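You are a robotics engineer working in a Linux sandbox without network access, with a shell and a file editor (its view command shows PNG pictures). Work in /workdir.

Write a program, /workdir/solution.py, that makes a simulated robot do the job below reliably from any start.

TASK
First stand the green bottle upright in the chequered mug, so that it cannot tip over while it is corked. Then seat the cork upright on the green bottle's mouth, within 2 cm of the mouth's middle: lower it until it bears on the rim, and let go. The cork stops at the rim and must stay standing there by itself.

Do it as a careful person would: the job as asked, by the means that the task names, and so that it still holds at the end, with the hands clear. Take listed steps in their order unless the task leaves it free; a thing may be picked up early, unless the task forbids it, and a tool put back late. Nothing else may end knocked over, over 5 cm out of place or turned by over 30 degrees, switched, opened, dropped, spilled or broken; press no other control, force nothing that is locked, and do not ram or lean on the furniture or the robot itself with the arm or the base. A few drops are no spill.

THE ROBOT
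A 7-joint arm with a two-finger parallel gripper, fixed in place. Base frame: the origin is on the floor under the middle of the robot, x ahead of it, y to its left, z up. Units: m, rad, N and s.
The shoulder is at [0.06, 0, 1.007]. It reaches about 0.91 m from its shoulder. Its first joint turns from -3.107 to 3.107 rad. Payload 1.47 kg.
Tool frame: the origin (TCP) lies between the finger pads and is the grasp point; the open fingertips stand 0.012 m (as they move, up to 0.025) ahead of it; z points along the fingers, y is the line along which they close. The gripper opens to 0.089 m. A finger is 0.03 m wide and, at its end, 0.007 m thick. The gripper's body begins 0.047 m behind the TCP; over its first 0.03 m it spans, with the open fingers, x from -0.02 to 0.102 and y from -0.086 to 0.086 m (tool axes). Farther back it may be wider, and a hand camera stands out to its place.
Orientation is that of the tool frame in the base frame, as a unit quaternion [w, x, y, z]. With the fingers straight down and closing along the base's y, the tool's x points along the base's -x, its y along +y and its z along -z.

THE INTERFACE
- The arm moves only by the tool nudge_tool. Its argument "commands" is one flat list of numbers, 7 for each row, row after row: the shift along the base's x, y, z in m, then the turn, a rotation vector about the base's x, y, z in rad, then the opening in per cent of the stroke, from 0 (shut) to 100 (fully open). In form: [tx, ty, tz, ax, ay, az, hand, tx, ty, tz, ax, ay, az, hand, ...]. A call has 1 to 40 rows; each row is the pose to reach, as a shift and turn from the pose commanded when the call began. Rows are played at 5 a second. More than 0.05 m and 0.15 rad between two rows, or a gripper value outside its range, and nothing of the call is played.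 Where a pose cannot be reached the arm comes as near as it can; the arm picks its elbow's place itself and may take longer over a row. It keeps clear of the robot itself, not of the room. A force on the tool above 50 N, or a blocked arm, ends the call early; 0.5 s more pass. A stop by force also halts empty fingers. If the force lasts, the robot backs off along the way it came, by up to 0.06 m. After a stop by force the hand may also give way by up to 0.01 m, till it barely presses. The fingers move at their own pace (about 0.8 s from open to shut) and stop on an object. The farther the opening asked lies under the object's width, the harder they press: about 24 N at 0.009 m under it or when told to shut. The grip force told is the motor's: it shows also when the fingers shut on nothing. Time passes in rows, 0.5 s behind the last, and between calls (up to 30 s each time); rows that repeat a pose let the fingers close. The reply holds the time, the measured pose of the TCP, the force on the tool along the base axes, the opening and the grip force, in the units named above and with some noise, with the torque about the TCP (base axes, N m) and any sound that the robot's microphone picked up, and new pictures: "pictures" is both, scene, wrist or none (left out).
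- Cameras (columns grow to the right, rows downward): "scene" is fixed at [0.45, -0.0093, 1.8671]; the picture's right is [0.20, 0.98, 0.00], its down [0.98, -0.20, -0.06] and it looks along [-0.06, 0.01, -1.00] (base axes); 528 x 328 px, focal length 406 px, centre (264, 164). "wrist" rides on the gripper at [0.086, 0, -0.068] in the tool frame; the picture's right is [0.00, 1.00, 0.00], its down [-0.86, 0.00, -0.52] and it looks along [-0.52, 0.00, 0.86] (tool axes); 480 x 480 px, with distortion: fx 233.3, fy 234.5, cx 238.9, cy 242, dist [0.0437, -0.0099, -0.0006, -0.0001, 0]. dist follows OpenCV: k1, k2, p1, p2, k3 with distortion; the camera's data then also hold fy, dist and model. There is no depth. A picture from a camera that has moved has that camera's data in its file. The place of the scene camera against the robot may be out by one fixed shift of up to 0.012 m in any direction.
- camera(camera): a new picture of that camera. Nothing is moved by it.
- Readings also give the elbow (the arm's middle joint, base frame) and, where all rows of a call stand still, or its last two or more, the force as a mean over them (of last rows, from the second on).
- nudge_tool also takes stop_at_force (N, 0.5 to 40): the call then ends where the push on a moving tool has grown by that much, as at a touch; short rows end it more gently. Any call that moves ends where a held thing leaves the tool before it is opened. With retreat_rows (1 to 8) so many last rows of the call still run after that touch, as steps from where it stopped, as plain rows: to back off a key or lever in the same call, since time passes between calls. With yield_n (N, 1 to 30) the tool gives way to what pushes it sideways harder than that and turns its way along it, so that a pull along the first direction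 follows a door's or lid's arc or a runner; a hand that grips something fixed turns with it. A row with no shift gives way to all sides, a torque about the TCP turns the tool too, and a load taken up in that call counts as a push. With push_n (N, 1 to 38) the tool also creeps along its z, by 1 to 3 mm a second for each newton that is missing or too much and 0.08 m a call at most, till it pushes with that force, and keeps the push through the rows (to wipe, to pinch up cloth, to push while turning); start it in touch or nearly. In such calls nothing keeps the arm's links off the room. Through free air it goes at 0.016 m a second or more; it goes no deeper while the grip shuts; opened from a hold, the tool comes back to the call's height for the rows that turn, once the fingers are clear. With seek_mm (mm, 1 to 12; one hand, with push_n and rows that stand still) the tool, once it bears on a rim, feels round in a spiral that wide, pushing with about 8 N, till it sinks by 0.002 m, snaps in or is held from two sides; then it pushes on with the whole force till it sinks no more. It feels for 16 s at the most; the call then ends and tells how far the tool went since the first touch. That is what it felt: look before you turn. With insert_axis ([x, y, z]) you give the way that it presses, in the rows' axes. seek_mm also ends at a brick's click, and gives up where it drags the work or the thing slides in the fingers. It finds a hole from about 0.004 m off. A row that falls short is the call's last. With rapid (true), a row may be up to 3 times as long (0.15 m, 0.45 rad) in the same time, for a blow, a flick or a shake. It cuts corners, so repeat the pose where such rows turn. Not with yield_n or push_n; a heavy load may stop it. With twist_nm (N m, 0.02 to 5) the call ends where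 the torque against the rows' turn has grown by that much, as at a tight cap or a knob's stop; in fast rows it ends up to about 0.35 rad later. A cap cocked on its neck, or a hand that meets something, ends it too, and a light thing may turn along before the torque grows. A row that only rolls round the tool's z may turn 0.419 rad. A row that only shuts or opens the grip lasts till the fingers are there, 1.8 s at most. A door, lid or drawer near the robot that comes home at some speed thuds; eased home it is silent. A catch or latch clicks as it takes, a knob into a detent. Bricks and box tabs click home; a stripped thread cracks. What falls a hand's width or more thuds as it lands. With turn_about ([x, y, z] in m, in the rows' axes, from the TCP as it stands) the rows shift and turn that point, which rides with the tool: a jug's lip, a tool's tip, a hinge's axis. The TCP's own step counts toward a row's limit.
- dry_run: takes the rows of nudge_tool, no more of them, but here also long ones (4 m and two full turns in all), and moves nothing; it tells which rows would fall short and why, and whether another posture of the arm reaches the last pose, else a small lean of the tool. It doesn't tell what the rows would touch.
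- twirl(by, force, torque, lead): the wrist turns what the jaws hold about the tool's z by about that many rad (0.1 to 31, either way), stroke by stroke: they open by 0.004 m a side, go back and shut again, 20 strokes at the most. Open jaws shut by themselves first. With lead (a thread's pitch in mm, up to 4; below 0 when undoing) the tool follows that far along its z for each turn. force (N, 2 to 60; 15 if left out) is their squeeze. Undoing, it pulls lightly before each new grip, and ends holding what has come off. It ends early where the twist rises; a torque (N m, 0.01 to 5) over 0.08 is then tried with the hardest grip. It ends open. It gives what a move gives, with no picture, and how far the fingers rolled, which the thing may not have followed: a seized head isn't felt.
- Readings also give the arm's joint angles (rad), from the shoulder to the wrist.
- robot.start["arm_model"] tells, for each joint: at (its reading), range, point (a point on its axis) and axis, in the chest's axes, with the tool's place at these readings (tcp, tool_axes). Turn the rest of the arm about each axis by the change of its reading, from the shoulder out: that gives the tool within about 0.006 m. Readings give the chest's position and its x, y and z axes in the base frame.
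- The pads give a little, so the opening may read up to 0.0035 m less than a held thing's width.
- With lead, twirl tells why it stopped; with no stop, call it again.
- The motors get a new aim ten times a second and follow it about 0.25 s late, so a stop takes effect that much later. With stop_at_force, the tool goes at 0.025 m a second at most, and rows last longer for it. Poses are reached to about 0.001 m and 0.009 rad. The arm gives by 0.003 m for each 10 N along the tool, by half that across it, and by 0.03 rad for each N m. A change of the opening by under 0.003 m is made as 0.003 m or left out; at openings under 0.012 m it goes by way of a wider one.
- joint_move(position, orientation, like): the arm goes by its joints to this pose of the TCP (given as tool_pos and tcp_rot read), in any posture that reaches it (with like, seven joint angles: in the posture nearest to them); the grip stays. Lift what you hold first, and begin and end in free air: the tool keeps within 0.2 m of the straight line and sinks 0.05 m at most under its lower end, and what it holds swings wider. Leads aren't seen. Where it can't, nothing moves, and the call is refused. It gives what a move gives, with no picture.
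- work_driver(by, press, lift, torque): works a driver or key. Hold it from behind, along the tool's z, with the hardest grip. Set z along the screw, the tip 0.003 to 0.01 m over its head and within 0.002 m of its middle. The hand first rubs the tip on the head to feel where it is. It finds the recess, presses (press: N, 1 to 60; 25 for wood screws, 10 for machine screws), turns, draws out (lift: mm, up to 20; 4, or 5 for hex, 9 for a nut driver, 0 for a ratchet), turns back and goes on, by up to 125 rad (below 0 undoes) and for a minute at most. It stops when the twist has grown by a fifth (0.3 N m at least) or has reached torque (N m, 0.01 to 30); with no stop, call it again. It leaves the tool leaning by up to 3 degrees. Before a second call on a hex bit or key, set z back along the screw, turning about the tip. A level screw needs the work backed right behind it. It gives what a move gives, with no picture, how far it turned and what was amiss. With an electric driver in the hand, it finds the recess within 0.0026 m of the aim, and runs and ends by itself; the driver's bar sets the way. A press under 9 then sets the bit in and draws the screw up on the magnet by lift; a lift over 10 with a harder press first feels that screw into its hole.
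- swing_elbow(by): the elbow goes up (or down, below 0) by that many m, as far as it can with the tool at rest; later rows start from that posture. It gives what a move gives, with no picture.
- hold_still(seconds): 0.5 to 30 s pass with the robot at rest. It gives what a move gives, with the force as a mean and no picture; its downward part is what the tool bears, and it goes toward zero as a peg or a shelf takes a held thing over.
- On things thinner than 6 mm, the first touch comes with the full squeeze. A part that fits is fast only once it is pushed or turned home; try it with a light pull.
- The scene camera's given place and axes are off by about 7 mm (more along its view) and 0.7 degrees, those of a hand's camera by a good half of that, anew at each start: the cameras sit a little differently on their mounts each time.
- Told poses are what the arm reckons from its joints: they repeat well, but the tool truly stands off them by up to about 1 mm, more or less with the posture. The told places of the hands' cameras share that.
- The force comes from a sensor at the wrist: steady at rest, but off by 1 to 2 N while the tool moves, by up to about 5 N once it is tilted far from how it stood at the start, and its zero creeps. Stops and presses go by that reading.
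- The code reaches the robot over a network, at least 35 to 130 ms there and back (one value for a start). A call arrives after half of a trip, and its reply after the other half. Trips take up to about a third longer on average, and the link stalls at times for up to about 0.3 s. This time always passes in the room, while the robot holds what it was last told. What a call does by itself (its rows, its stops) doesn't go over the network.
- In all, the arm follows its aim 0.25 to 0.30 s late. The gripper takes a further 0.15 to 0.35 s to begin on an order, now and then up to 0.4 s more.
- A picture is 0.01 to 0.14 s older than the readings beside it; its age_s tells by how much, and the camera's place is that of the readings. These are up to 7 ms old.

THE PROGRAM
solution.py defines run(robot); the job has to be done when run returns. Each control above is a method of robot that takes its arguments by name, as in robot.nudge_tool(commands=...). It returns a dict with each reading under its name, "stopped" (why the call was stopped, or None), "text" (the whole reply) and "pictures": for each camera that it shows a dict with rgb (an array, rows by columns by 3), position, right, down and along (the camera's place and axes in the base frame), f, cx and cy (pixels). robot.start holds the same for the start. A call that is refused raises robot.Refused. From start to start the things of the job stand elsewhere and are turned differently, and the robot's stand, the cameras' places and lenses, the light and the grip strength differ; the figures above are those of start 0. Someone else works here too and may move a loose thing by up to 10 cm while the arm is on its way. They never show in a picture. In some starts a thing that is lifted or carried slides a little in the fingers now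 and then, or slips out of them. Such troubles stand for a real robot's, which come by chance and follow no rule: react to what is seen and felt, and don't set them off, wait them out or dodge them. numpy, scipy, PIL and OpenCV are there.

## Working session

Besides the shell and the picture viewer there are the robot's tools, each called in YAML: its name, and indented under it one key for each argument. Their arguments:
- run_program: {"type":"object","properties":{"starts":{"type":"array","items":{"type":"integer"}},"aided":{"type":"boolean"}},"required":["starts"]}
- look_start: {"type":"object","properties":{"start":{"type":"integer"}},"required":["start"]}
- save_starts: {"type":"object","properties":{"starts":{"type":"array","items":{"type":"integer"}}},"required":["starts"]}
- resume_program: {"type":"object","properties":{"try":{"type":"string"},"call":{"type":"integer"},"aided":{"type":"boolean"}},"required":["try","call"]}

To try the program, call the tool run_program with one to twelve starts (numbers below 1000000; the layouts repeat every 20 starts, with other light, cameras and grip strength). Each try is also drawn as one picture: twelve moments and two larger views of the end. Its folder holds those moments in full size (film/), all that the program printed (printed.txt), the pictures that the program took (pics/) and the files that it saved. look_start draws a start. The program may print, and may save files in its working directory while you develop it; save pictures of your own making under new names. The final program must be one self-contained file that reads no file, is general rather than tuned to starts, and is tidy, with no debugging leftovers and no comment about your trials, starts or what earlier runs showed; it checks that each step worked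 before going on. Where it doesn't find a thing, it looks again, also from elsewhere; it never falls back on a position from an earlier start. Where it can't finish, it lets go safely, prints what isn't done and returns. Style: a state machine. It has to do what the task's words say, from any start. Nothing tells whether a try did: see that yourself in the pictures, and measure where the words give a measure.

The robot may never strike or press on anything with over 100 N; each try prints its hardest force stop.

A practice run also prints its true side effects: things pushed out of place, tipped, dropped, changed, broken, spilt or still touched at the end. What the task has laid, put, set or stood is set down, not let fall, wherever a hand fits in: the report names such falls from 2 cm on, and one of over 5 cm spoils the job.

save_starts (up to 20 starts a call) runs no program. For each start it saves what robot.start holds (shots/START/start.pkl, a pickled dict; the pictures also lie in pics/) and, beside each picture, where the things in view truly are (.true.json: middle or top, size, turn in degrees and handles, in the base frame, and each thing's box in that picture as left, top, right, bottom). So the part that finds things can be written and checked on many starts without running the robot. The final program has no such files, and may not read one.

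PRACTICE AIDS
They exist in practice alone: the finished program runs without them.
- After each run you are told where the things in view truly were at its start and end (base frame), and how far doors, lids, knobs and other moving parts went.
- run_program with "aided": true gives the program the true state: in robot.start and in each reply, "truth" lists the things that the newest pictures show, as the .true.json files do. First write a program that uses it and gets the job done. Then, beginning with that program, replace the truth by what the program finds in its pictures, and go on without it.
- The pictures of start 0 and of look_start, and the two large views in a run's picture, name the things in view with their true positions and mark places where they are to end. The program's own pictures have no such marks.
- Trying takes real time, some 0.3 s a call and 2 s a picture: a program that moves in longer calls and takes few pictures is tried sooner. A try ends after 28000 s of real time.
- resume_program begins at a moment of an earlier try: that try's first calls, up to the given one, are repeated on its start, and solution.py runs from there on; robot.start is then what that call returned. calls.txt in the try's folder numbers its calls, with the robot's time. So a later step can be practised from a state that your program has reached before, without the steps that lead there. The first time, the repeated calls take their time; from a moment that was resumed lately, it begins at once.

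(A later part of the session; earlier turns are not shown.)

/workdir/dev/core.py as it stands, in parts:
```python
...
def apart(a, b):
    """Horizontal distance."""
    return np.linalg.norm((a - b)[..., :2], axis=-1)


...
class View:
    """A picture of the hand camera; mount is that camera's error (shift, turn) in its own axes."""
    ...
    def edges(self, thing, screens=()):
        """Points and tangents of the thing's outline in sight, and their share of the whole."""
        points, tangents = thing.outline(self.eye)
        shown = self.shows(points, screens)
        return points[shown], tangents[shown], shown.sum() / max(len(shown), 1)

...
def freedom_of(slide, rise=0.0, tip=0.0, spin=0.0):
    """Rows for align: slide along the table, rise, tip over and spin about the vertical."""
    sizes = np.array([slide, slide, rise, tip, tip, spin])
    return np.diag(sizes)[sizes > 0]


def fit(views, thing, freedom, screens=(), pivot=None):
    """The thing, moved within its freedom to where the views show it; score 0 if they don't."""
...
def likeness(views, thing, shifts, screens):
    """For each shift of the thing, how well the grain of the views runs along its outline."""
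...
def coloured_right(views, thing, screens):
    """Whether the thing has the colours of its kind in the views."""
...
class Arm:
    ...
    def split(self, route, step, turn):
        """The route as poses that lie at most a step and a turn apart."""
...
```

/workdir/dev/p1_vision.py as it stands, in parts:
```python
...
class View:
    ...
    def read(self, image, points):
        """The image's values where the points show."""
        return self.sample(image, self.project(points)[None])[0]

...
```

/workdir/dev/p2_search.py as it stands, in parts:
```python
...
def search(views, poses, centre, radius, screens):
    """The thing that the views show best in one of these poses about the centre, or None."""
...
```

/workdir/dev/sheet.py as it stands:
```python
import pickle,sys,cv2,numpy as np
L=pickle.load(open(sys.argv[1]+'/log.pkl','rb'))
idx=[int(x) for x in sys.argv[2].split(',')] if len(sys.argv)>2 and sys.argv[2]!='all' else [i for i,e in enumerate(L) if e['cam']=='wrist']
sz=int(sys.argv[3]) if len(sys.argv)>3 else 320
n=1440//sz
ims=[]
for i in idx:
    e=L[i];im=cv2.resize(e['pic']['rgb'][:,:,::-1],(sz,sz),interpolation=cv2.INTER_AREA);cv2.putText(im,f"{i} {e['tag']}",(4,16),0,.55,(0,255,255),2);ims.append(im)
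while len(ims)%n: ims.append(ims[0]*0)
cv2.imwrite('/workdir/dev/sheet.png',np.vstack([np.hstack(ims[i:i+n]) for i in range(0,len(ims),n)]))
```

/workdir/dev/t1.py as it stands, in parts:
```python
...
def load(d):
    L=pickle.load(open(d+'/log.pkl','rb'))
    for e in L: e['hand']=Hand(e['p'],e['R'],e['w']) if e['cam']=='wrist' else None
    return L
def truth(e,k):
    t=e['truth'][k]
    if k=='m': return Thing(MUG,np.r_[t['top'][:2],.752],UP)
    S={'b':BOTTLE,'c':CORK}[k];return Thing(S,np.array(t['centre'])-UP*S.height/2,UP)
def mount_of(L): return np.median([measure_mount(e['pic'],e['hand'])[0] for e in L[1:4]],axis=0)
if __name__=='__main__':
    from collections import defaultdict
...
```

```bash
cd /workdir; cut -c1-210 runs/004_start0/log.txt; python3 dev/sheet.py runs/004_start0 all 240
```

```text
== unfold green bottle
  #1 joint_move t6.3 [0.4361, 0.1364, 1.1503] w0.0888 F[0.1, 0.2, -0.1] q[ 0.1 -0.2  0.2  1.8  0.   1.6  2.6]  
  #2 nudge_tool t7.5 [0.436, 0.1365, 1.1505] w0.0888 F[0.1, 0.0, -0.1] q[ 0.1 -0.2  0.2  1.8  0.   1.6  2.6]  
== survey green bottle
  #3 nudge_tool t8.5 [0.4362, 0.137, 1.1495] w0.0888 F[-0.3, -0.1, 0.1] q[ 0.1 -0.2  0.2  1.8  0.   1.6  2.6]  
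  #4 shot 0 b[0.5, -0.268, 0.862]0 m[0.63, 0.11, 0.758] c[0.55, 0.4, 0.765]0
  #5 nudge_tool t11.0 [0.4507, -0.0831, 1.1499] w0.0888 F[0.1, -0.3, 0.0] q[-0.1 -0.2 -0.1  1.8 -0.   1.6  2.7]  
  #6 shot 1 b[0.5, -0.268, 0.862]0 m[0.63, 0.11, 0.758] c[0.55, 0.4, 0.765]0
  #7 nudge_tool t13.5 [0.3427, -0.2826, 1.1504] w0.0888 F[0.3, 0.2, 0.2] q[-0.4 -0.2 -0.3  1.8 -0.1  1.6  2.7]  
  #8 shot 2 b[0.5, -0.268, 0.862]0 m[0.63, 0.11, 0.758] c[0.55, 0.4, 0.765]0
     search chequered mug 1 3 ed mug [0.6357 0.1081 0.75  ] ax[0. 0. 1.] s0.94 1.5s
     search green bottle 1 3 bottle [ 0.5017 -0.27    0.75  ] ax[0. 0. 1.] s0.94 1.4s
     search other bottle 1 3 bottle [0.8084 0.4026 0.75  ] ax[0. 0. 1.] s1.00 1.5s
     search cork 1 3 cork [0.5546 0.399  0.75  ] ax[0. 0. 1.] s1.00 1.2s
== resume green bottle
== approach green bottle
  #9 dry every row is in reach
  #10 nudge_tool t21.4 [0.4762, -0.2691, 1.0123] w0.0888 F[0.1, 0.2, 0.3] q[-0.3 -0.2 -0.3  2.2  0.2  0.8  2.5]  
  #11 shot 3 b[0.5, -0.268, 0.862]0 m[0.63, 0.11, 0.758] c[0.55, 0.4, 0.765]0
     fit bottle [ 0.5022 -0.2689  0.75  ] ax[0. 0. 1.] s0.92 d [0.5 1.1 0. ]
== close_in green bottle
  #12 nudge_tool t24.9 [0.5029, -0.2688, 0.95] w0.0888 F[0.2, 0.2, 0.5] q[-0.3 -0.  -0.3  2.2  0.3  0.6  2.4]  
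  #13 shot 4 b[0.5, -0.268, 0.862]0 m[0.63, 0.11, 0.758] c[0.55, 0.4, 0.765]0
     fit bottle [ 0.5016 -0.2687  0.75  ] ax[0. 0. 1.] s0.83 d [-0.6  0.2  0. ]
== grip green bottle
  #14 nudge_tool t27.4 [0.5028, -0.2689, 0.9501] w0.0281 F[0.1, -0.1, 0.6] q[-0.3 -0.  -0.3  2.2  0.3  0.6  2.4]  
  #15 nudge_tool t28.8 [0.5027, -0.2684, 0.9797] w0.0281 F[-0.2, 0.1, -2.5] q[-0.3 -0.1 -0.3  2.2  0.3  0.7  2.4]  
  #16 shot 5 b[0.5, -0.267, 0.892]0 m[0.63, 0.11, 0.758] c[0.55, 0.4, 0.765]0
     fit bottle [ 0.5023 -0.2703  0.7794] ax[-0.007  0.014  1.   ] s0.88 d [ 0.8 -2.1 -0.2]
== carry green bottle
  #17 nudge_tool t32.7 [0.6608, 0.0158, 1.0905] w0.0281 F[-0.1, 0.5, -2.3] q[-0.   0.2 -0.   1.6  0.3  1.1  2.3]  
  #18 shot 6 b[0.658, 0.015, 1.002]0 m[0.63, 0.11, 0.758] c[0.55, 0.4, 0.765]0
     fit bottle [0.6616 0.0142 0.8892] ax[-0.013  0.     1.   ] s0.93 d [-0.   0.9 -1.1]
     fit ed mug [0.6329 0.1098 0.75  ] ax[0. 0. 1.] s0.87 d [-2.8  1.7  0. ]
== aim green bottle
  #19 nudge_tool t35.2 [0.634, 0.1118, 1.0681] w0.0281 F[0.2, -0.1, -2.3] q[0.1 0.1 0.  1.7 0.2 1.  2.5]  
  #20 shot 7 b[0.63, 0.11, 0.979]1 m[0.63, 0.11, 0.758] c[0.55, 0.4, 0.765]0
     fit bottle [0.6326 0.1087 0.8665] ax[-0.007  0.006  1.   ] s0.90 d [ 0.  -0.2 -0.2]
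     fit ed mug [0.6319 0.1086 0.75  ] ax[0. 0. 1.] s0.99 d [-1.  -1.1  0. ]
== lower green bottle
  #21 nudge_tool t40.0 [0.6332, 0.1124, 0.9713] w0.0281 F[0.1, 0.1, -2.2] q[0.1 0.2 0.  1.9 0.3 0.7 2.4]  
  #22 nudge_tool t42.1 [0.6345, 0.1116, 0.9598] w0.0281 F[0.2, 0.1, -2.2] q[0.1 0.2 0.  1.9 0.3 0.7 2.4] stopped in row 8: the force on the tool changed by as much as was aske 
  #23 shot 8 b[0.631, 0.11, 0.871]1 m[0.63, 0.11, 0.758] c[0.55, 0.4, 0.765]0
     fit bottle [0.6319 0.109  0.7592] ax[0.002 0.002 1.   ] s1.00 d [-1.3  0.6  0.9]
     fit ed mug [0.6317 0.1089 0.75  ] ax[0. 0. 1.] s0.85 d [-0.3  0.3  0. ]
== release green bottle
  #24 nudge_tool t44.0 [0.6344, 0.1116, 0.9597] w0.0637 F[0.2, -0.2, 0.1] q[0.1 0.2 0.  1.9 0.3 0.7 2.4]  
  #25 nudge_tool t45.8 [0.616, 0.0969, 1.0211] w0.0637 F[0.2, 0.0, 0.2] q[0.1 0.1 0.  1.9 0.3 0.9 2.4]  
  #26 nudge_tool t47.5 [0.616, 0.0969, 1.0211] w0.0888 F[0.2, 0.0, 0.1] q[0.1 0.1 0.  1.9 0.3 0.9 2.4]  
== check green bottle
  #27 shot 9 b[0.63, 0.109, 0.87]0 m[0.63, 0.11, 0.758] c[0.55, 0.4, 0.765]0
  #28 nudge_tool t49.4 [0.5715, 0.1515, 1.0718] w0.0888 F[0.1, -0.1, 0.2] q[ 0.2 -0.1  0.1  1.9  0.2  1.   2.6]  
  #29 shot 10 b[0.63, 0.109, 0.87]0 m[0.63, 0.11, 0.758] c[0.55, 0.4, 0.765]0
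     fit bottle [0.632  0.1086 0.758 ] ax[0. 0. 1.] s1.00 d [ 0.2 -0.4  0. ]
== resume cork
== approach cork
  #30 dry every row is in reach
  #31 nudge_tool t53.4 [0.548, 0.3835, 0.8292] w0.0888 F[0.0, 0.0, 0.2] q[0.4 0.5 0.2 1.9 0.2 0.5 2.4]  
  #32 shot 11 b[0.63, 0.109, 0.87]0 m[0.63, 0.11, 0.758] c[0.55, 0.4, 0.765]0
     fit cork [0.5527 0.4014 0.75  ] ax[0. 0. 1.] s1.00 d [-1.9  2.4  0. ]
== close_in cork
  #33 nudge_tool t56.1 [0.5533, 0.4012, 0.786] w0.0888 F[0.0, 0.0, 0.2] q[0.5 0.6 0.2 1.8 0.1 0.4 2.5]  
  #34 shot 12 b[0.63, 0.109, 0.87]0 m[0.63, 0.11, 0.758] c[0.55, 0.4, 0.765]0
     fit cork [0.5527 0.4023 0.75  ] ax[0. 0. 1.] s0.99 d [-0.   0.9  0. ]
== grip cork
  #35 nudge_tool t58.2 [0.5532, 0.4011, 0.7856] w0.0223 F[0.0, -0.1, 0.3] q[0.5 0.6 0.2 1.8 0.1 0.4 2.5]  
  #36 nudge_tool t59.6 [0.5529, 0.4014, 0.8154] w0.0223 F[0.2, 0.2, 0.1] q[0.4 0.6 0.2 1.8 0.1 0.4 2.5]  
  #37 shot 13 b[0.63, 0.109, 0.87]0 m[0.63, 0.11, 0.758] c[0.551, 0.4, 0.795]0
     fit cork [0.5536 0.4003 0.7805] ax[-0.011  0.015  1.   ] s1.00 d [ 0.3 -1.8  0.7]
== carry cork
  #38 nudge_tool t62.4 [0.5705, 0.3385, 1.0466] w0.0 F[-0.2, 0.1, 0.3] q[0.4 0.2 0.2 1.6 0.2 1.  2.6] stopped in row 11: the held thing left the tool; the commanded pose is 
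== after_slip cork
  #39 nudge_tool t64.4 [0.5373, 0.2056, 1.1] w0.0 F[0.1, -0.1, 0.2] q[ 0.3  0.2  0.1  1.5 -0.   1.5  2.7]  
  #40 nudge_tool t66.6 [0.5373, 0.2058, 1.0995] w0.0888 F[0.1, -0.1, 0.2] q[ 0.3  0.2  0.1  1.5 -0.   1.5  2.7]  
== find cork
  #41 dry every row is in reach
  #42 nudge_tool t67.6 [0.5373, 0.2058, 1.1005] w0.0888 F[0.2, -0.1, 0.1] q[ 0.3  0.2  0.1  1.5 -0.   1.5  2.7]  
  #43 shot 14 b[0.63, 0.109, 0.87]0 m[0.63, 0.11, 0.758] c[0.564, 0.392, 0.765]0
  #44 dry every row is in reach
  #45 nudge_tool t69.5 [0.4438, 0.2932, 1.0994] w0.0888 F[0.0, 0.2, 0.0] q[ 0.4  0.   0.2  1.6 -0.   1.5  2.7]  
  #46 shot 15 b[0.63, 0.109, 0.87]0 m[0.63, 0.11, 0.758] c[0.564, 0.392, 0.765]0
     search cork 1 2 cork [0.5695 0.3925 0.75  ] ax[0. 0. 1.] s0.97 0.8s
== resume cork
== approach cork
  #47 dry every row is in reach
  #48 nudge_tool t73.9 [0.5631, 0.3779, 0.83] w0.0888 F[-0.1, 0.1, 0.0] q[0.4 0.5 0.2 1.8 0.2 0.5 2.4]  
  #49 shot 16 b[0.63, 0.109, 0.87]0 m[0.63, 0.11, 0.758] c[0.564, 0.392, 0.765]0
     fit cork [0.567  0.3933 0.75  ] ax[0. 0. 1.] s1.00 d [-2.5  0.8  0. ]
== close_in cork
  #50 nudge_tool t76.5 [0.5679, 0.3929, 0.7851] w0.0888 F[0.3, 0.0, 0.4] q[0.5 0.7 0.2 1.8 0.2 0.4 2.4]  
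  #51 shot 17 b[0.63, 0.109, 0.87]0 m[0.63, 0.11, 0.758] c[0.564, 0.392, 0.765]0
     fit cork [0.5671 0.394  0.75  ] ax[0. 0. 1.] s0.98 d [0.1 0.7 0. ]
== grip cork
  #52 nudge_tool t78.8 [0.5678, 0.3928, 0.7853] w0.0228 F[0.3, 0.0, 0.4] q[0.5 0.6 0.2 1.8 0.2 0.4 2.4]  
  #53 nudge_tool t80.2 [0.5676, 0.3926, 0.8158] w0.0228 F[0.3, 0.0, -0.1] q[0.5 0.6 0.2 1.8 0.2 0.5 2.5]  
  #54 shot 18 b[0.63, 0.109, 0.87]0 m[0.63, 0.11, 0.758] c[0.566, 0.391, 0.795]0
     fit cork [0.5676 0.3914 0.7813] ax[-0.003  0.014  1.   ] s1.00 d [-0.4 -1.8  0.8]
== carry cork
  #55 nudge_tool t84.7 [0.6325, 0.1094, 1.057] w0.0223 F[0.1, -0.2, 0.2] q[ 0.2  0.1 -0.   1.8  0.2  1.   2.5]  
  #56 shot 19 b[0.63, 0.109, 0.87]0 m[0.63, 0.11, 0.758] c[0.631, 0.109, 1.036]1
     fit cork [0.6322 0.1089 1.0221] ax[-0.003 -0.012  1.   ] s1.00 d [-0.1  0.1 -0.3]
     fit ed mug [0.6321 0.1082 0.75  ] ax[0. 0. 1.] s0.99 d [ 0.4 -0.7  0. ]
     fit bottle [0.6324 0.109  0.758 ] ax[0. 0. 1.] s1.00 d [0.4 0.4 0. ]
== aim cork
  #57 nudge_tool t86.2 [0.6321, 0.1101, 1.0325] w0.0223 F[0.2, -0.2, 0.2] q[ 0.2  0.1 -0.   1.8  0.2  0.9  2.5]  
  #58 shot 20 b[0.63, 0.109, 0.87]0 m[0.63, 0.11, 0.758] c[0.63, 0.109, 1.012]1
     fit cork [0.6315 0.109  0.9978] ax[ 0.    -0.005  1.   ] s1.00 d [-0.3 -0.3  0.2]
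     fit ed mug [0.6321 0.1084 0.75  ] ax[0. 0. 1.] s0.96 d [-0.   0.2  0. ]
     fit bottle [0.6327 0.1094 0.758 ] ax[0. 0. 1.] s1.00 d [0.3 0.4 0. ]
== lower cork
  #59 nudge_tool t88.9 [0.6329, 0.1098, 1.0192] w0.0223 F[0.1, -0.1, 0.8] q[ 0.2  0.1 -0.   1.8  0.2  0.9  2.5] stopped in row 10: the force on the tool changed by as much as was ask 
  #60 shot 21 b[0.63, 0.109, 0.87]0 m[0.63, 0.11, 0.758] c[0.631, 0.109, 0.998]1
     fit cork [0.6318 0.1089 0.9844] ax[ 0.01  -0.008  1.   ] s1.00 d [-0.2  0.2 -0. ]
     fit ed mug [0.635  0.1076 0.75  ] ax[0. 0. 1.] s0.83 d [ 3.  -0.8  0. ]
     fit bottle [0.6322 0.1091 0.758 ] ax[0. 0. 1.] s1.00 d [-0.5 -0.2  0. ]
== release cork
  #61 nudge_tool t90.8 [0.6328, 0.1098, 1.0192] w0.0573 F[0.1, -0.1, 0.3] q[ 0.2  0.1 -0.   1.8  0.2  0.9  2.5]  
  #62 nudge_tool t92.4 [0.6196, 0.0997, 1.0641] w0.0573 F[0.3, 0.0, 0.0] q[ 0.2  0.1 -0.1  1.8  0.2  1.   2.5]  
  #63 nudge_tool t94.0 [0.6196, 0.0995, 1.0642] w0.0888 F[0.3, 0.1, 0.1] q[ 0.2  0.1 -0.1  1.8  0.2  1.   2.5]  
== check cork
  #64 shot 22 b[0.63, 0.109, 0.87]0 m[0.63, 0.11, 0.758] c[0.631, 0.109, 0.998]0
  #65 nudge_tool t95.8 [0.5756, 0.1539, 1.1145] w0.0888 F[0.2, -0.2, 0.3] q[ 0.2 -0.1  0.   1.8  0.2  1.1  2.7]  
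  #66 shot 23 b[0.63, 0.109, 0.87]0 m[0.63, 0.11, 0.758] c[0.631, 0.109, 0.998]0
     fit cork [0.6333 0.1089 0.983 ] ax[0. 0. 1.] s0.95 d [ 1.5 -0.   0. ]
```

View /workdir/dev/sheet.png

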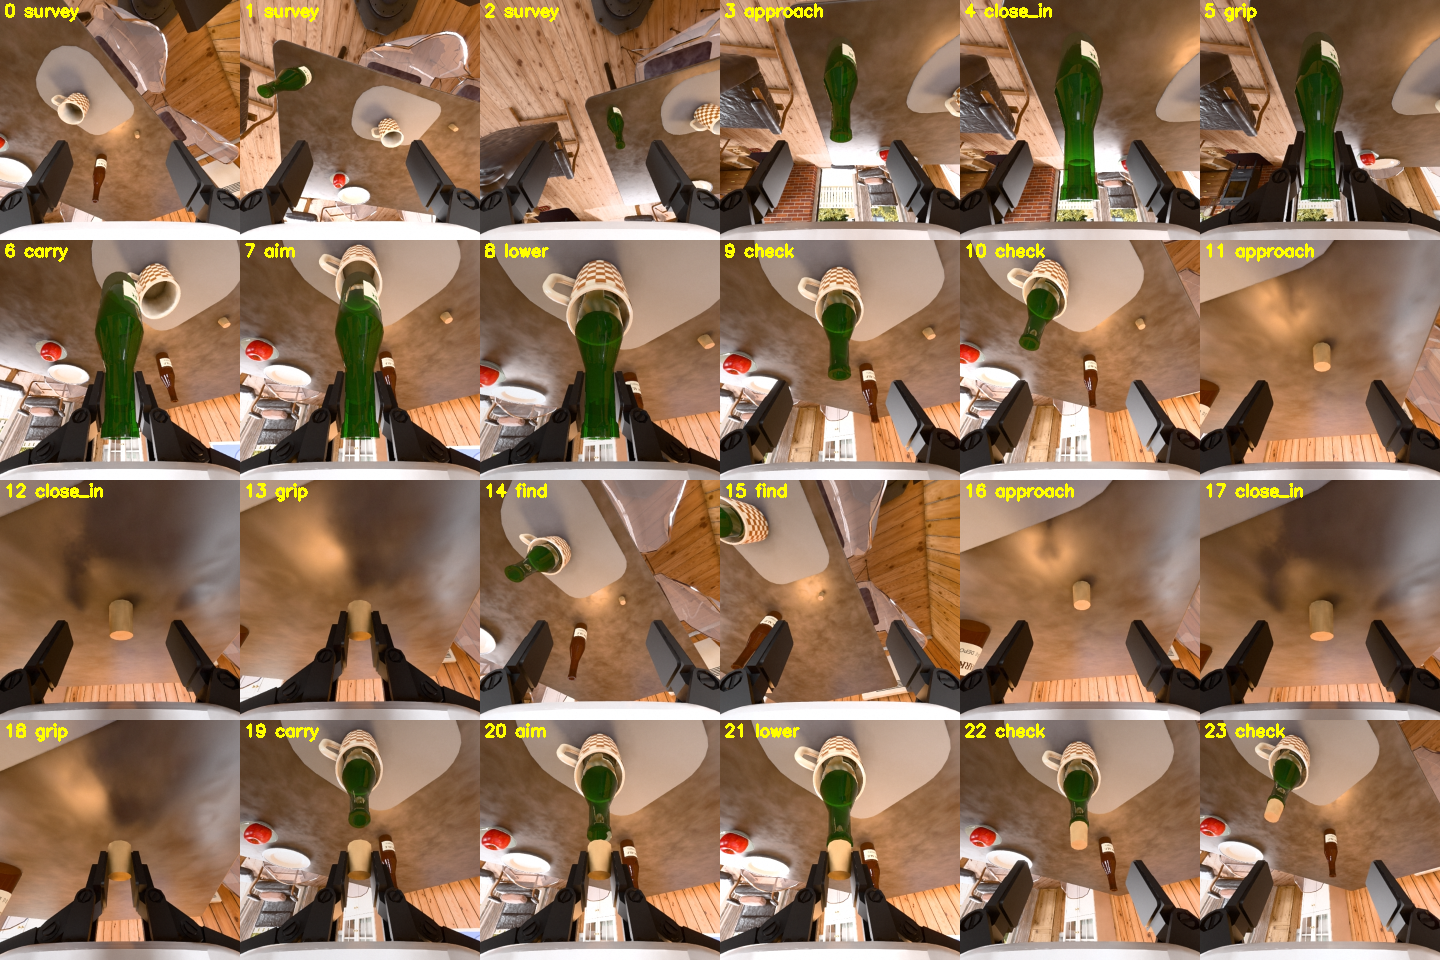

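run_program:
  starts: [23,24,25,26,27,28,29,30,31,32,33,34]
  aided: true

```text
start 23: the program ran to its end; ended at 98 s after 66 calls; force stops 0; side effects: none; picture: runs/005_start23/film.png
truly, at the start (base frame, m): deposit bottle middle [0.432, -0.237, 0.862], turned -28.0 degrees; table mug top [0.58, 0.11, 0.758], turned -75.0 degrees; bottle cork middle [0.5, 0.4, 0.765], turned -90.0 degrees
truly, at the end (base frame, m): deposit bottle middle [0.579, 0.108, 0.87], turned 13.0 degrees; bottle cork middle [0.579, 0.11, 0.998], turned -108.0 degrees; chequered mug middle [0.585, 0.092, 0.802], turned -75.0 degrees; place mat middle [0.546, 0.123, 0.751], turned -90.0 degrees; deposit bottle middle [0.75, 0.4, 0.862], turned -90.0 degrees
The cork has slipped out of the fingers.
The green bottle stands in the mug and the cork stands on its mouth.

start 24: the program ran to its end; ended at 69 s after 49 calls; force stops 0; side effects: none; picture: runs/005_start24/film.png
truly, at the start (base frame, m): deposit bottle middle [0.749, -0.338, 0.862], turned -69.0 degrees; table mug top [0.58, 0.06, 0.758], turned -75.0 degrees; bottle cork middle [0.5, 0.35, 0.765], turned -90.0 degrees
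truly, at the end (base frame, m): deposit bottle middle [0.578, 0.058, 0.87], turned -36.0 degrees; bottle cork middle [0.577, 0.057, 0.998], turned -122.0 degrees; chequered mug middle [0.585, 0.042, 0.802], turned -75.0 degrees; place mat middle [0.546, 0.074, 0.751], turned -90.0 degrees; deposit bottle middle [0.75, 0.35, 0.862], turned -90.0 degrees
The green bottle stands in the mug and the cork stands on its mouth.

start 25: the program ran to its end; ended at 75 s after 49 calls; force stops 0; side effects: none; picture: runs/005_start25/film.png
truly, at the start (base frame, m): deposit bottle middle [0.446, -0.249, 0.862], turned -152.0 degrees; table mug top [0.58, 0.06, 0.758], turned -75.0 degrees; bottle cork middle [0.5, 0.35, 0.765], turned -90.0 degrees
truly, at the end (base frame, m): deposit bottle middle [0.578, 0.06, 0.87], turned -113.0 degrees; bottle cork middle [0.578, 0.061, 0.998], turned -121.0 degrees; chequered mug middle [0.585, 0.042, 0.802], turned -75.0 degrees; place mat middle [0.546, 0.074, 0.751], turned -90.0 degrees; deposit bottle middle [0.75, 0.35, 0.862], turned -90.0 degrees
The green bottle stands in the mug and the cork stands on its mouth.

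start 26: the program ran to its end; ended at 79 s after 55 calls; force stops 0; side effects: none; picture: runs/005_start26/film.png
truly, at the start (base frame, m): deposit bottle middle [0.816, -0.1, 0.862], turned 131.0 degrees; table mug top [0.63, 0.06, 0.758], turned -75.0 degrees; bottle cork middle [0.55, 0.35, 0.765], turned -90.0 degrees
truly, at the end (base frame, m): deposit bottle middle [0.63, 0.059, 0.87], turned 145.0 degrees; bottle cork middle [0.631, 0.06, 0.998], turned -120.0 degrees; chequered mug middle [0.635, 0.042, 0.802], turned -75.0 degrees; place mat middle [0.596, 0.073, 0.751], turned -90.0 degrees; deposit bottle middle [0.8, 0.35, 0.862], turned -90.0 degrees
The green bottle stands in the mug and the cork stands on its mouth.

start 27: the program ran to its end; ended at 79 s after 55 calls; force stops 0; side effects: none; picture: runs/005_start27/film.png
truly, at the start (base frame, m): deposit bottle middle [0.538, -0.259, 0.862], turned 40.0 degrees; table mug top [0.58, 0.01, 0.758], turned -75.0 degrees; bottle cork middle [0.5, 0.3, 0.765], turned -90.0 degrees
truly, at the end (base frame, m): deposit bottle middle [0.579, 0.007, 0.87], turned 70.0 degrees; bottle cork middle [0.578, 0.007, 0.998], turned -123.0 degrees; chequered mug middle [0.585, -0.008, 0.802], turned -75.0 degrees; place mat middle [0.546, 0.023, 0.751], turned -90.0 degrees; deposit bottle middle [0.75, 0.3, 0.862], turned -90.0 degrees
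The green bottle stands in the mug and the cork stands on its mouth.

start 28: the program ran to its end; ended at 73 s after 49 calls; force stops 0; side effects: none; picture: runs/005_start28/film.png
truly, at the start (base frame, m): deposit bottle middle [0.462, -0.331, 0.862], turned -137.0 degrees; table mug top [0.58, 0.06, 0.758], turned -75.0 degrees; bottle cork middle [0.5, 0.35, 0.765], turned -90.0 degrees
truly, at the end (base frame, m): deposit bottle middle [0.578, 0.061, 0.87], turned -89.0 degrees; bottle cork middle [0.578, 0.061, 0.998], turned -121.0 degrees; chequered mug middle [0.585, 0.042, 0.802], turned -75.0 degrees; place mat middle [0.546, 0.073, 0.751], turned -90.0 degrees; deposit bottle middle [0.75, 0.35, 0.862], turned -90.0 degrees
The green bottle stands in the mug and the cork stands on its mouth.

start 29: the program ran to its end; ended at 82 s after 57 calls; force stops 0; side effects: none; picture: runs/005_start29/film.png
truly, at the start (base frame, m): deposit bottle middle [0.38, -0.305, 0.862], turned -126.0 degrees; table mug top [0.53, 0.01, 0.758], turned -75.0 degrees; bottle cork middle [0.45, 0.3, 0.765], turned -90.0 degrees; deposit bottle middle [0.7, 0.3, 0.862], turned -90.0 degrees; chequered mug middle [0.535, -0.008, 0.802], turned -75.0 degrees; place mat middle [0.496, 0.023, 0.751], turned -90.0 degrees
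truly, at the end (base frame, m): deposit bottle middle [0.528, 0.01, 0.87], turned -82.0 degrees; bottle cork middle [0.529, 0.01, 0.998], turned -126.0 degrees; chequered mug middle [0.535, -0.008, 0.802], turned -75.0 degrees; place mat middle [0.496, 0.023, 0.751], turned -90.0 degrees; deposit bottle middle [0.7, 0.3, 0.862], turned -90.0 degrees
The green bottle stands in the mug and the cork stands on its mouth.

start 30: the program ran to its end; ended at 80 s after 49 calls; force stops 0; side effects: none; picture: runs/005_start30/film.png
truly, at the start (base frame, m): deposit bottle middle [0.662, -0.219, 0.862], turned 8.0 degrees; table mug top [0.58, 0.06, 0.758], turned -75.0 degrees; bottle cork middle [0.5, 0.35, 0.765], turned -90.0 degrees
truly, at the end (base frame, m): deposit bottle middle [0.579, 0.059, 0.87], turned 35.0 degrees; bottle cork middle [0.58, 0.061, 0.998], turned -122.0 degrees; chequered mug middle [0.585, 0.042, 0.802], turned -75.0 degrees; place mat middle [0.546, 0.073, 0.751], turned -90.0 degrees; deposit bottle middle [0.75, 0.35, 0.862], turned -90.0 degrees
The green bottle stands in the mug and the cork stands on its mouth.

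start 31: the program ran to its end; ended at 97 s after 75 calls; force stops 0; side effects: cork tipped; picture: runs/005_start31/film.png
truly, at the start (base frame, m): deposit bottle middle [0.54, -0.242, 0.862], turned 112.0 degrees; table mug top [0.58, 0.11, 0.758], turned -75.0 degrees; bottle cork middle [0.5, 0.4, 0.765], turned -90.0 degrees
truly, at the end (base frame, m): deposit bottle middle [0.579, 0.109, 0.87], turned 155.0 degrees; bottle cork middle [0.647, 0.292, 0.761], turned -102.0 degrees; chequered mug middle [0.585, 0.092, 0.802], turned -75.0 degrees
The cork has slipped out of the fingers.
The cork is not on the bottle: the cork is not to be found.

start 32: the program ran to its end; ended at 135 s after 100 calls; force stops 0; side effects: none; picture: runs/005_start32/film.png
truly, at the start (base frame, m): deposit bottle middle [0.794, -0.12, 0.862], turned -149.0 degrees; table mug top [0.58, 0.11, 0.758], turned -75.0 degrees; bottle cork middle [0.5, 0.4, 0.765], turned -90.0 degrees
truly, at the end (base frame, m): deposit bottle middle [0.579, 0.11, 0.87], turned -128.0 degrees; bottle cork middle [0.58, 0.11, 0.998], turned -96.0 degrees; chequered mug middle [0.585, 0.092, 0.802], turned -75.0 degrees; place mat middle [0.546, 0.123, 0.751], turned -90.0 degrees; deposit bottle middle [0.75, 0.4, 0.862], turned -90.0 degrees
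The cork has slipped out of the fingers.
The cork has slipped out of the fingers.
The cork has slipped out of the fingers.
The green bottle stands in the mug and the cork stands on its mouth.

start 33: the program ran to its end; ended at 75 s after 49 calls; force stops 0; side effects: none; picture: runs/005_start33/film.png
truly, at the start (base frame, m): deposit bottle middle [0.543, -0.352, 0.862], turned 62.0 degrees; table mug top [0.63, 0.06, 0.758], turned -75.0 degrees; bottle cork middle [0.55, 0.35, 0.765], turned -90.0 degrees
truly, at the end (base frame, m): deposit bottle middle [0.629, 0.056, 0.87], turned 104.0 degrees; bottle cork middle [0.628, 0.056, 0.998], turned -120.0 degrees; chequered mug middle [0.635, 0.042, 0.802], turned -75.0 degrees; place mat middle [0.596, 0.073, 0.751], turned -90.0 degrees; deposit bottle middle [0.8, 0.35, 0.862], turned -90.0 degrees
The green bottle stands in the mug and the cork stands on its mouth.

start 34: the program ran to its end; ended at 85 s after 61 calls; force stops 0; side effects: none; picture: runs/005_start34/film.png
truly, at the start (base frame, m): deposit bottle middle [0.406, -0.226, 0.862], turned -64.0 degrees; table mug top [0.58, 0.06, 0.758], turned -75.0 degrees; bottle cork middle [0.5, 0.35, 0.765], turned -90.0 degrees
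truly, at the end (base frame, m): deposit bottle middle [0.58, 0.059, 0.87], turned -24.0 degrees; bottle cork middle [0.58, 0.059, 0.998], turned -122.0 degrees; chequered mug middle [0.585, 0.042, 0.802], turned -75.0 degrees; place mat middle [0.546, 0.074, 0.751], turned -90.0 degrees; deposit bottle middle [0.75, 0.35, 0.862], turned -90.0 degrees
The green bottle stands in the mug and the cork stands on its mouth.
```

```bash
cd /workdir; cat > dev/summ.py <<'E'
import sys,glob,re
ab=dict(unfold='',survey='S',resume='',find='FIND',approach='a',close_in='c',grip='g',carry='y',aim='m',lower='l',release='r',check='k|',after_slip='SLIP',after_block='BLOCK',give_up='GIVEUP',put_down='PUT')
for d in sorted(glob.glob(f'/workdir/runs/{sys.argv[1]}_*'),key=lambda s:int(s.split('start')[-1].split('_')[0])):
    try: L=open(d+'/log.txt').read().split('\n')
    except FileNotFoundError: continue
    seq=' '.join(x for x in (ab.get(l.split()[1],l.split()[1]) for l in L if l.startswith('==')) if x)
    low=[(l.split()[1][:3],float(re.search(r' s(\d\.\d\d)',l).group(1))) for l in L if l.startswith('     fit')]
    low=[f'{n}{s}' for n,s in low if s<.78]
    none=sum('search' in l and 'None' in l for l in L)
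    print(d.split('/')[-1],seq,low,f'none:{none}' if none else '')
E
python3 dev/summ.py 005
```

```text
005_start23 S a c g y m l r k| a c g y SLIP FIND a c g y m l r k| [] 
005_start24 S a c g y m l r k| a c g y m l r k| [] 
005_start25 S a c g y m l r k| a c g y m l r k| [] 
005_start26 S a c g y m l r k| FIND a c g y m l r k| [] none:1
005_start27 S a c g y m m m m l r k| a c g y m l r k| [] 
005_start28 S a c g y m l r k| a c g y m l r k| [] 
005_start29 S FIND a c g y m m l r k| a c g y m l r k| [] none:1
005_start30 S a c g y m l r k| a c g y m l r k| [] 
005_start31 S a c g y m m l r k| a c g y SLIP FIND GIVEUP [] none:10
005_start32 S a c g y m l r k| a c g y SLIP FIND a c g y SLIP FIND a c g y SLIP FIND a c g y m l r k| [] 
005_start33 S a c g y m l r k| a c g y m l r k| [] 
005_start34 S FIND a c g y m l r k| a c g y m l r k| [] none:3
```

```bash
cd /workdir; for s in 23 31 32; do echo S$s; grep -B9 -A8 'after_slip' runs/005_start$s/log.txt | grep -v dry | cut -c1-200 | grep -v '^==' | sed 's/b\[[^]]*\][0-9]* m\[[^]]*\]//'; done; for s in 26 29 34; do grep search runs/005_start$s/log.txt; done; grep -A22 '== carry green' runs/005_start27/log.txt | cut -c1-150
```

```text
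S23
  #34 shot 12  c[0.5, 0.4, 0.765]0
     fit cork [0.5002 0.4019 0.75  ] ax[0. 0. 1.] s1.00 d [-0.1  0.2  0. ]
  #35 nudge_tool t57.6 [0.5008, 0.4018, 0.7847] w0.0228 F[-0.1, 0.2, 0.0] q[0.5 0.5 0.2 2.  0.2 0.3 2.4]  
  #36 nudge_tool t59.1 [0.4999, 0.4016, 0.8147] w0.0228 F[-0.2, 0.3, -0.3] q[0.5 0.5 0.2 2.  0.2 0.4 2.4]  
  #37 shot 13  c[0.5, 0.399, 0.795]1
     fit cork [0.4997 0.4012 0.7801] ax[0.016 0.015 1.   ] s0.97 d [-0.2 -0.3  0.1]
  #38 nudge_tool t61.9 [0.5169, 0.3382, 1.0456] w0.0 F[-0.1, 0.4, 0.0] q[0.4 0.1 0.2 1.8 0.2 0.9 2.5] stopped in row 11: the held thing left the tool; the commanded pose is 
  #39 nudge_tool t64.0 [0.5285, 0.2242, 1.1001] w0.0 F[0.1, 0.4, 0.1] q[ 0.4  0.2  0.1  1.5 -0.   1.5  2.7]  
  #40 nudge_tool t66.2 [0.5285, 0.2242, 1.1001] w0.0888 F[0.1, 0.3, 0.0] q[ 0.4  0.2  0.1  1.5 -0.   1.5  2.7]  
  #42 nudge_tool t67.4 [0.5296, 0.2246, 1.0999] w0.0888 F[0.0, 0.5, 0.2] q[ 0.4  0.2  0.1  1.5 -0.   1.5  2.7]  
  #43 shot 14  c[0.511, 0.393, 0.765]0
  #45 nudge_tool t69.7 [0.3917, 0.2868, 1.0999] w0.0888 F[-0.1, 0.4, 0.2] q[ 0.5 -0.1  0.2  1.8  0.   1.5  2.6]  
S31
  #36 shot 13  c[0.5, 0.4, 0.765]0
     fit cork [0.5006 0.4014 0.75  ] ax[0. 0. 1.] s0.99 d [0.  0.7 0. ]
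  #37 nudge_tool t55.6 [0.5005, 0.4005, 0.7847] w0.0224 F[0.1, 0.4, 0.3] q[0.4 0.5 0.3 2.  0.1 0.3 2.5]  
  #38 nudge_tool t57.0 [0.5003, 0.4002, 0.8148] w0.0224 F[-0.1, 0.4, -0.3] q[0.4 0.5 0.3 2.  0.1 0.4 2.5]  
  #39 shot 14  c[0.5, 0.4, 0.795]1
     fit cork [0.5011 0.4003 0.7805] ax[0.014 0.027 1.   ] s1.00 d [ 0.6 -0.6  0.4]
  #40 nudge_tool t59.5 [0.5034, 0.3902, 1.0433] w0.0 F[0.0, 0.4, 0.3] q[0.4 0.2 0.3 1.7 0.2 1.  2.5] stopped in row 9: the held thing left the tool; the commanded pose is  
  #41 nudge_tool t61.5 [0.5061, 0.2657, 1.1] w0.0 F[-0.2, 0.3, 0.4] q[ 0.4  0.2  0.2  1.5 -0.   1.5  2.7]  
  #42 nudge_tool t63.7 [0.506, 0.266, 1.0997] w0.0888 F[-0.1, 0.3, -0.2] q[ 0.4  0.2  0.2  1.5 -0.   1.5  2.7]  
  #44 nudge_tool t64.8 [0.5066, 0.2672, 1.0999] w0.0888 F[0.2, 0.0, 0.0] q[ 0.4  0.2  0.2  1.5 -0.   1.5  2.7]  
  #45 shot 15  c[0.647, 0.292, 0.761]94
  #47 nudge_tool t66.8 [0.3851, 0.3289, 1.1007] w0.0888 F[0.2, 0.2, 0.1] q[ 0.5 -0.1  0.3  1.7  0.   1.5  2.6]  
S32
  #34 shot 12  c[0.5, 0.4, 0.765]0
     fit cork [0.5002 0.4012 0.75  ] ax[0. 0. 1.] s0.99 d [-0.4 -0.9  0. ]
  #35 nudge_tool t55.7 [0.5001, 0.4018, 0.7852] w0.0229 F[0.3, 0.1, 0.2] q[0.4 0.5 0.3 2.  0.1 0.3 2.5]  
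  #36 nudge_tool t57.1 [0.5004, 0.4021, 0.8149] w0.0229 F[0.2, 0.2, 0.1] q[0.4 0.5 0.3 2.  0.1 0.4 2.5]  
  #37 shot 13  c[0.5, 0.4, 0.795]0
     fit cork [0.5005 0.4021 0.7799] ax[-0.007  0.019  1.   ] s1.00 d [0.3 0.4 0.2]
  #38 nudge_tool t58.9 [0.5003, 0.4013, 0.9328] w0.0 F[0.3, 0.3, -0.4] q[0.4 0.3 0.3 1.9 0.1 0.7 2.5] stopped in row 5: the held thing left the tool; the commanded pose is  
  #39 nudge_tool t61.7 [0.5007, 0.2743, 1.0996] w0.0 F[-0.1, 0.6, 0.4] q[ 0.3  0.2  0.2  1.5 -0.   1.5  2.7]  
  #40 nudge_tool t63.9 [0.501, 0.2744, 1.0996] w0.0888 F[0.1, 0.1, 0.1] q[ 0.3  0.2  0.2  1.5 -0.   1.5  2.7]  
  #42 nudge_tool t65.0 [0.5015, 0.2753, 1.1005] w0.0888 F[0.2, -0.1, 0.0] q[ 0.3  0.2  0.2  1.5 -0.   1.5  2.7]  
  #43 shot 14  c[0.517, 0.412, 0.765]0
  #45 nudge_tool t67.1 [0.3818, 0.3377, 1.0998] w0.0888 F[0.3, 0.1, -0.1] q[ 0.5 -0.   0.3  1.7  0.   1.5  2.7]  
--
  #51 shot 17  c[0.517, 0.412, 0.765]0
     fit cork [0.5177 0.4148 0.75  ] ax[0. 0. 1.] s0.99 d [-0.3  0.5  0. ]
  #52 nudge_tool t76.4 [0.5177, 0.4144, 0.785] w0.0229 F[0.1, 0.2, 0.1] q[0.5 0.6 0.3 1.9 0.1 0.3 2.5]  
  #53 nudge_tool t77.8 [0.5179, 0.4146, 0.8151] w0.0229 F[0.3, 0.4, -0.1] q[0.5 0.5 0.3 1.9 0.1 0.4 2.5]  
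  #54 shot 18  c[0.517, 0.413, 0.795]0
     fit cork [0.5179 0.4144 0.7804] ax[-0.005  0.02   1.   ] s1.00 d [-0.3 -0.6  0.3]
  #55 nudge_tool t80.3 [0.5221, 0.3916, 1.0447] w0.0 F[0.4, 0.8, 0.5] q[0.4 0.2 0.2 1.7 0.2 1.  2.5] stopped in row 9: the held thing left the tool; the commanded pose is  
  #56 nudge_tool t82.3 [0.5097, 0.2605, 1.1001] w0.0 F[0.2, 0.5, 0.0] q[ 0.4  0.2  0.2  1.5 -0.   1.5  2.7]  
  #57 nudge_tool t84.5 [0.5097, 0.2607, 1.0999] w0.0888 F[0.3, 0.3, 0.0] q[ 0.4  0.2  0.2  1.5 -0.   1.5  2.7]  
  #59 nudge_tool t85.6 [0.5103, 0.2604, 1.0999] w0.0888 F[0.2, 0.2, 0.1] q[ 0.4  0.2  0.2  1.5 -0.   1.5  2.7]  
  #60 shot 19  c[0.508, 0.41, 0.765]0
  #62 nudge_tool t87.7 [0.4007, 0.3317, 1.1006] w0.0888 F[0.1, 0.2, 0.2] q[ 0.5 -0.   0.3  1.7  0.   1.5  2.6]  
--
  #68 shot 22  c[0.508, 0.41, 0.765]0
     fit cork [0.5077 0.412  0.75  ] ax[0. 0. 1.] s1.00 d [-0.5  0.   0. ]
  #69 nudge_tool t96.6 [0.508, 0.412, 0.785] w0.0225 F[0.1, 0.3, 0.2] q[0.5 0.6 0.2 2.  0.2 0.3 2.4]  
  #70 nudge_tool t98.1 [0.5086, 0.4121, 0.8157] w0.0225 F[0.3, 0.3, -0.2] q[0.5 0.5 0.2 2.  0.2 0.4 2.4]  
  #71 shot 23  c[0.508, 0.41, 0.796]1
     fit cork [0.508  0.4117 0.7805] ax[0.013 0.012 1.   ] s1.00 d [-0.5 -0.4 -0.2]
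  #72 nudge_tool t99.7 [0.5087, 0.4116, 0.9331] w0.0 F[0.4, 0.2, 0.2] q[0.5 0.3 0.2 1.9 0.2 0.7 2.5] stopped in row 5: the held thing left the tool; the commanded pose is  
  #73 nudge_tool t102.5 [0.4996, 0.2775, 1.1009] w0.0 F[0.0, 0.1, 0.1] q[ 0.5  0.2  0.1  1.5 -0.   1.5  2.7]  
  #74 nudge_tool t104.7 [0.4996, 0.2776, 1.1005] w0.0888 F[0.1, 0.1, 0.1] q[ 0.5  0.2  0.1  1.5 -0.   1.5  2.7]  
  #76 nudge_tool t105.8 [0.5, 0.2784, 1.0995] w0.0888 F[0.1, 0.2, 0.1] q[ 0.5  0.2  0.1  1.5 -0.   1.5  2.7]  
  #77 shot 24  c[0.509, 0.408, 0.765]0
  #79 nudge_tool t107.8 [0.3895, 0.3465, 1.1003] w0.0888 F[0.6, -0.2, 0.4] q[ 0.6  0.   0.2  1.7 -0.   1.5  2.7]  
     search chequered mug 1 3 ed mug [0.6335 0.0606 0.75  ] ax[0. 0. 1.] s0.92 1.2s
     search green bottle 1 3 bottle [ 0.8198 -0.0994  0.75  ] ax[0. 0. 1.] s1.00 1.1s
     search other bottle 1 3 bottle [0.8033 0.3529 0.75  ] ax[0. 0. 1.] s1.00 1.2s
     search cork 1 3 None 0.9s
     search cork 1 2 cork [0.5515 0.3525 0.75  ] ax[0. 0. 1.] s0.81 0.6s
     search chequered mug 1 3 ed mug [0.531 0.011 0.75 ] ax[0. 0. 1.] s0.96 1.2s
     search green bottle 1 3 None 1.0s
     search other bottle 1 3 bottle [0.7006 0.3028 0.75  ] ax[0. 0. 1.] s1.00 1.2s
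     search cork 1 3 cork [0.4493 0.3018 0.75  ] ax[0. 0. 1.] s1.00 0.9s
     search green bottle 1 2 bottle [ 0.3809 -0.3036  0.75  ] ax[0. 0. 1.] s0.98 0.8s
     search chequered mug 1 3 ed mug [0.5834 0.059  0.75  ] ax[0. 0. 1.] s0.92 1.6s
     search green bottle 1 3 None 1.3s
     search other bottle 1 3 bottle [0.7548 0.353  0.75  ] ax[0. 0. 1.] s1.00 1.6s
     search cork 1 3 cork [0.5024 0.3492 0.75  ] ax[0. 0. 1.] s1.00 1.1s
     search green bottle 1 2 None 0.9s
     search green bottle 1 3 None 1.3s
     search green bottle 1 3 bottle [ 0.4074 -0.226   0.75  ] ax[0. 0. 1.] s0.89 1.5s
== carry green bottle
  #17 nudge_tool t31.6 [0.5885, -0.0913, 1.0933] w0.028 F[-0.2, 0.0, -3.0] q[-0.1  0.  -0.1  1.7  0.2  1.2  2.3]  
  #18 shot 6 b[0.582, -0.094, 1.006]5 m[0.58, 0.01, 0.758] c[0.5, 0.3, 0.765]0
     fit bottle [ 0.5735 -0.0976  0.8938] ax[0.073 0.028 0.997] s0.87 d [-14.8  -6.1   2.6]
     fit ed mug [0.5784 0.0091 0.75  ] ax[0. 0. 1.] s1.00 d [-0.9  2.6  0. ]
== aim green bottle
  #19 nudge_tool t34.0 [0.5791, 0.0073, 1.0653] w0.028 F[-0.2, -0.3, -3.0] q[-0.  -0.1 -0.   2.   0.2  1.   2.5]  
  #20 shot 7 b[0.578, 0.007, 0.978]1 m[0.58, 0.01, 0.758] c[0.5, 0.3, 0.765]0
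     fit bottle [0.5752 0.0059 0.8646] ax[0.019 0.008 1.   ] s0.80 d [-1.7 -2.7 -0.5]
     fit ed mug [0.5788 0.0074 0.75  ] ax[0. 0. 1.] s0.90 d [ 0.5 -1.6  0. ]
== aim green bottle
  #21 nudge_tool t35.1 [0.5794, 0.006, 1.0669] w0.028 F[-0.2, -0.2, -3.1] q[-0.  -0.1 -0.   2.   0.3  0.9  2.5]  
  #22 shot 8 b[0.58, 0.007, 0.979]1 m[0.58, 0.01, 0.758] c[0.5, 0.3, 0.765]0
     fit bottle [0.5808 0.0077 0.8666] ax[-0.013 -0.012  1.   ] s0.88 d [1.2 1.2 0.4]
     fit ed mug [0.5786 0.0075 0.75  ] ax[0. 0. 1.] s0.91 d [-0.3  0.1  0. ]
== aim green bottle
  #23 nudge_tool t36.3 [0.5809, 0.0078, 1.0665] w0.028 F[-0.2, 0.1, -2.9] q[-0.  -0.1 -0.   2.   0.2  1.   2.5]  
  #24 shot 9 b[0.581, 0.008, 0.979]0 m[0.58, 0.01, 0.758] c[0.5, 0.3, 0.765]0
     fit bottle [0.5802 0.009  0.866 ] ax[-0.005 -0.01   1.   ] s0.90 d [ 0.3  0.1 -0.2]
     fit ed mug [0.5787 0.0076 0.75  ] ax[0. 0. 1.] s0.90 d [0.1 0.1 0. ]
== aim green bottle
  #25 nudge_tool t37.4 [0.5805, 0.0076, 1.0666] w0.028 F[-0.2, 0.0, -3.2] q[-0.  -0.1 -0.   2.   0.2  1.   2.5]  
  #26 shot 10 b[0.58, 0.008, 0.979]1 m[0.58, 0.01, 0.758] c[0.5, 0.3, 0.765]0
```

```bash
cd /workdir/dev; cat > t5.py <<'E'
from t1 import *
import core
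np.set_printoptions(precision=2)
def mnt(d): return np.median(pickle.load(open(d+'/mounts.pkl','rb')),axis=0)
if __name__=='__main__':
  for r in sorted(glob.glob('../runs/00[45]_*')):
    L=load(r);m=mnt(r);V=[View(e['pic'],e['hand'],m) for e in L[:3]];out=[]
    for k in 'mbc':
        t=truth(L[2],k)
        if k=='m': t.foot[2]=.75
        f=fit(V,t,freedom_of(.003));out.append(f"{k} s{f.score:.2f} l{likeness(V,f,np.zeros((1,3)),())[0]:.2f} {np.array([v.edges(f)[2] for v in V])} e{apart(f.foot,t.foot)*1000:.0f} {coloured_right(V,f,())}")
    moved={k:len({tuple(np.round(e['truth'][k].get('centre',e['truth'][k].get('top'))[:2],2)) for e in L if e['tag'] in('survey','approach','close_in') and k in e['truth']}) for k in 'mbc'}
    print(r[-7:],' | '.join(out),moved)
E
python3 t5.py
```

```text
_start0 m s0.94 l0.47 [1.   1.   0.55] e7 True | b s0.95 l0.62 [0. 1. 1.] e4 True | c s1.00 l0.62 [1. 1. 0.] e6 True {'m': 1, 'b': 2, 'c': 2}
_start1 m s0.95 l0.59 [1. 1. 1.] e1 True | b s1.00 l0.62 [0.   0.51 0.94] e4 True | c s0.95 l0.58 [1. 1. 0.] e1 True {'m': 1, 'b': 2, 'c': 2}
_start2 m s0.93 l0.50 [1.   1.   0.86] e3 True | b s1.00 l0.59 [0.   0.97 0.07] e4 True | c s0.88 l0.49 [1. 1. 0.] e1 True {'m': 1, 'b': 2, 'c': 1}
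start23 m s0.96 l0.56 [1.   1.   0.58] e1 True | b s0.98 l0.61 [0. 1. 1.] e0 True | c s0.95 l0.59 [1. 1. 0.] e2 True {'m': 1, 'b': 2, 'c': 2}
start24 m s0.94 l0.59 [1.   1.   0.83] e1 True | b s1.00 l0.68 [0. 1. 1.] e2 True | c s0.94 l0.57 [1. 1. 0.] e3 True {'m': 1, 'b': 2, 'c': 1}
start25 m s0.96 l0.59 [1.   1.   0.81] e2 True | b s0.92 l0.62 [0. 1. 1.] e1 True | c s1.00 l0.65 [1. 1. 0.] e2 True {'m': 1, 'b': 2, 'c': 1}
start26 m s0.93 l0.54 [1.   1.   0.87] e3 True | b s1.00 l0.62 [0.28 1.   0.  ] e4 True | c s0.80 l0.41 [1. 1. 0.] e3 True {'m': 1, 'b': 2, 'c': 1}
start27 m s0.97 l0.63 [1. 1. 1.] e3 True | b s0.96 l0.64 [0.02 1.   1.  ] e2 True | c s1.00 l0.62 [1. 1. 0.] e4 True {'m': 1, 'b': 2, 'c': 1}
start28 m s0.95 l0.60 [1.   1.   0.81] e2 True | b s0.88 l0.58 [0.   0.83 1.  ] e3 True | c s1.00 l0.64 [1. 1. 0.] e3 True {'m': 1, 'b': 2, 'c': 1}
start29 m s0.96 l0.65 [1. 1. 1.] e1 True | b s0.93 l0.63 [0.   0.86 1.  ] e1 False | c s1.00 l0.67 [1. 1. 0.] e2 True {'m': 1, 'b': 2, 'c': 1}
start30 m s0.97 l0.59 [1.   1.   0.81] e3 True | b s0.95 l0.62 [0.   0.73 0.83] e4 True | c s1.00 l0.64 [1. 1. 0.] e2 True {'m': 1, 'b': 2, 'c': 1}
start31 m s0.95 l0.60 [1.   1.   0.57] e1 True | b s0.92 l0.63 [0.11 1.   1.  ] e2 True | c s1.00 l0.65 [1. 1. 0.] e3 True {'m': 1, 'b': 2, 'c': 1}
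start32 m s0.94 l0.58 [1.   1.   0.47] e4 True | b s1.00 l0.62 [0.31 1.   0.04] e7 True | c s0.97 l0.61 [1. 1. 0.] e4 True {'m': 1, 'b': 2, 'c': 3}
start33 m s0.94 l0.54 [1.   1.   0.91] e2 True | b s0.96 l0.63 [0.   0.83 1.  ] e1 True | c s0.96 l0.55 [1. 1. 0.] e5 True {'m': 1, 'b': 2, 'c': 1}
start34 m s0.93 l0.57 [1.   1.   0.75] e3 True | b s0.90 l0.61 [0. 1. 1.] e1 False | c s1.00 l0.63 [1. 1. 0.] e2 True {'m': 1, 'b': 2, 'c': 1}
```

```bash
cd /workdir; python3 - <<'E'
import pickle,cv2,numpy as np
ims=[]
for r,idx in (('005_start26',[0,1]),('005_start34',[1,2]),('005_start31',[15,16])):
    L=pickle.load(open(f'runs/{r}/log.pkl','rb'))
    ims+=[L[i]['pic']['rgb'][:,:,::-1] for i in idx]
cv2.imwrite('dev/z.png',np.vstack([np.hstack(ims[0::2]),np.hstack(ims[1::2])]))
E
```

```text
(no output)
```

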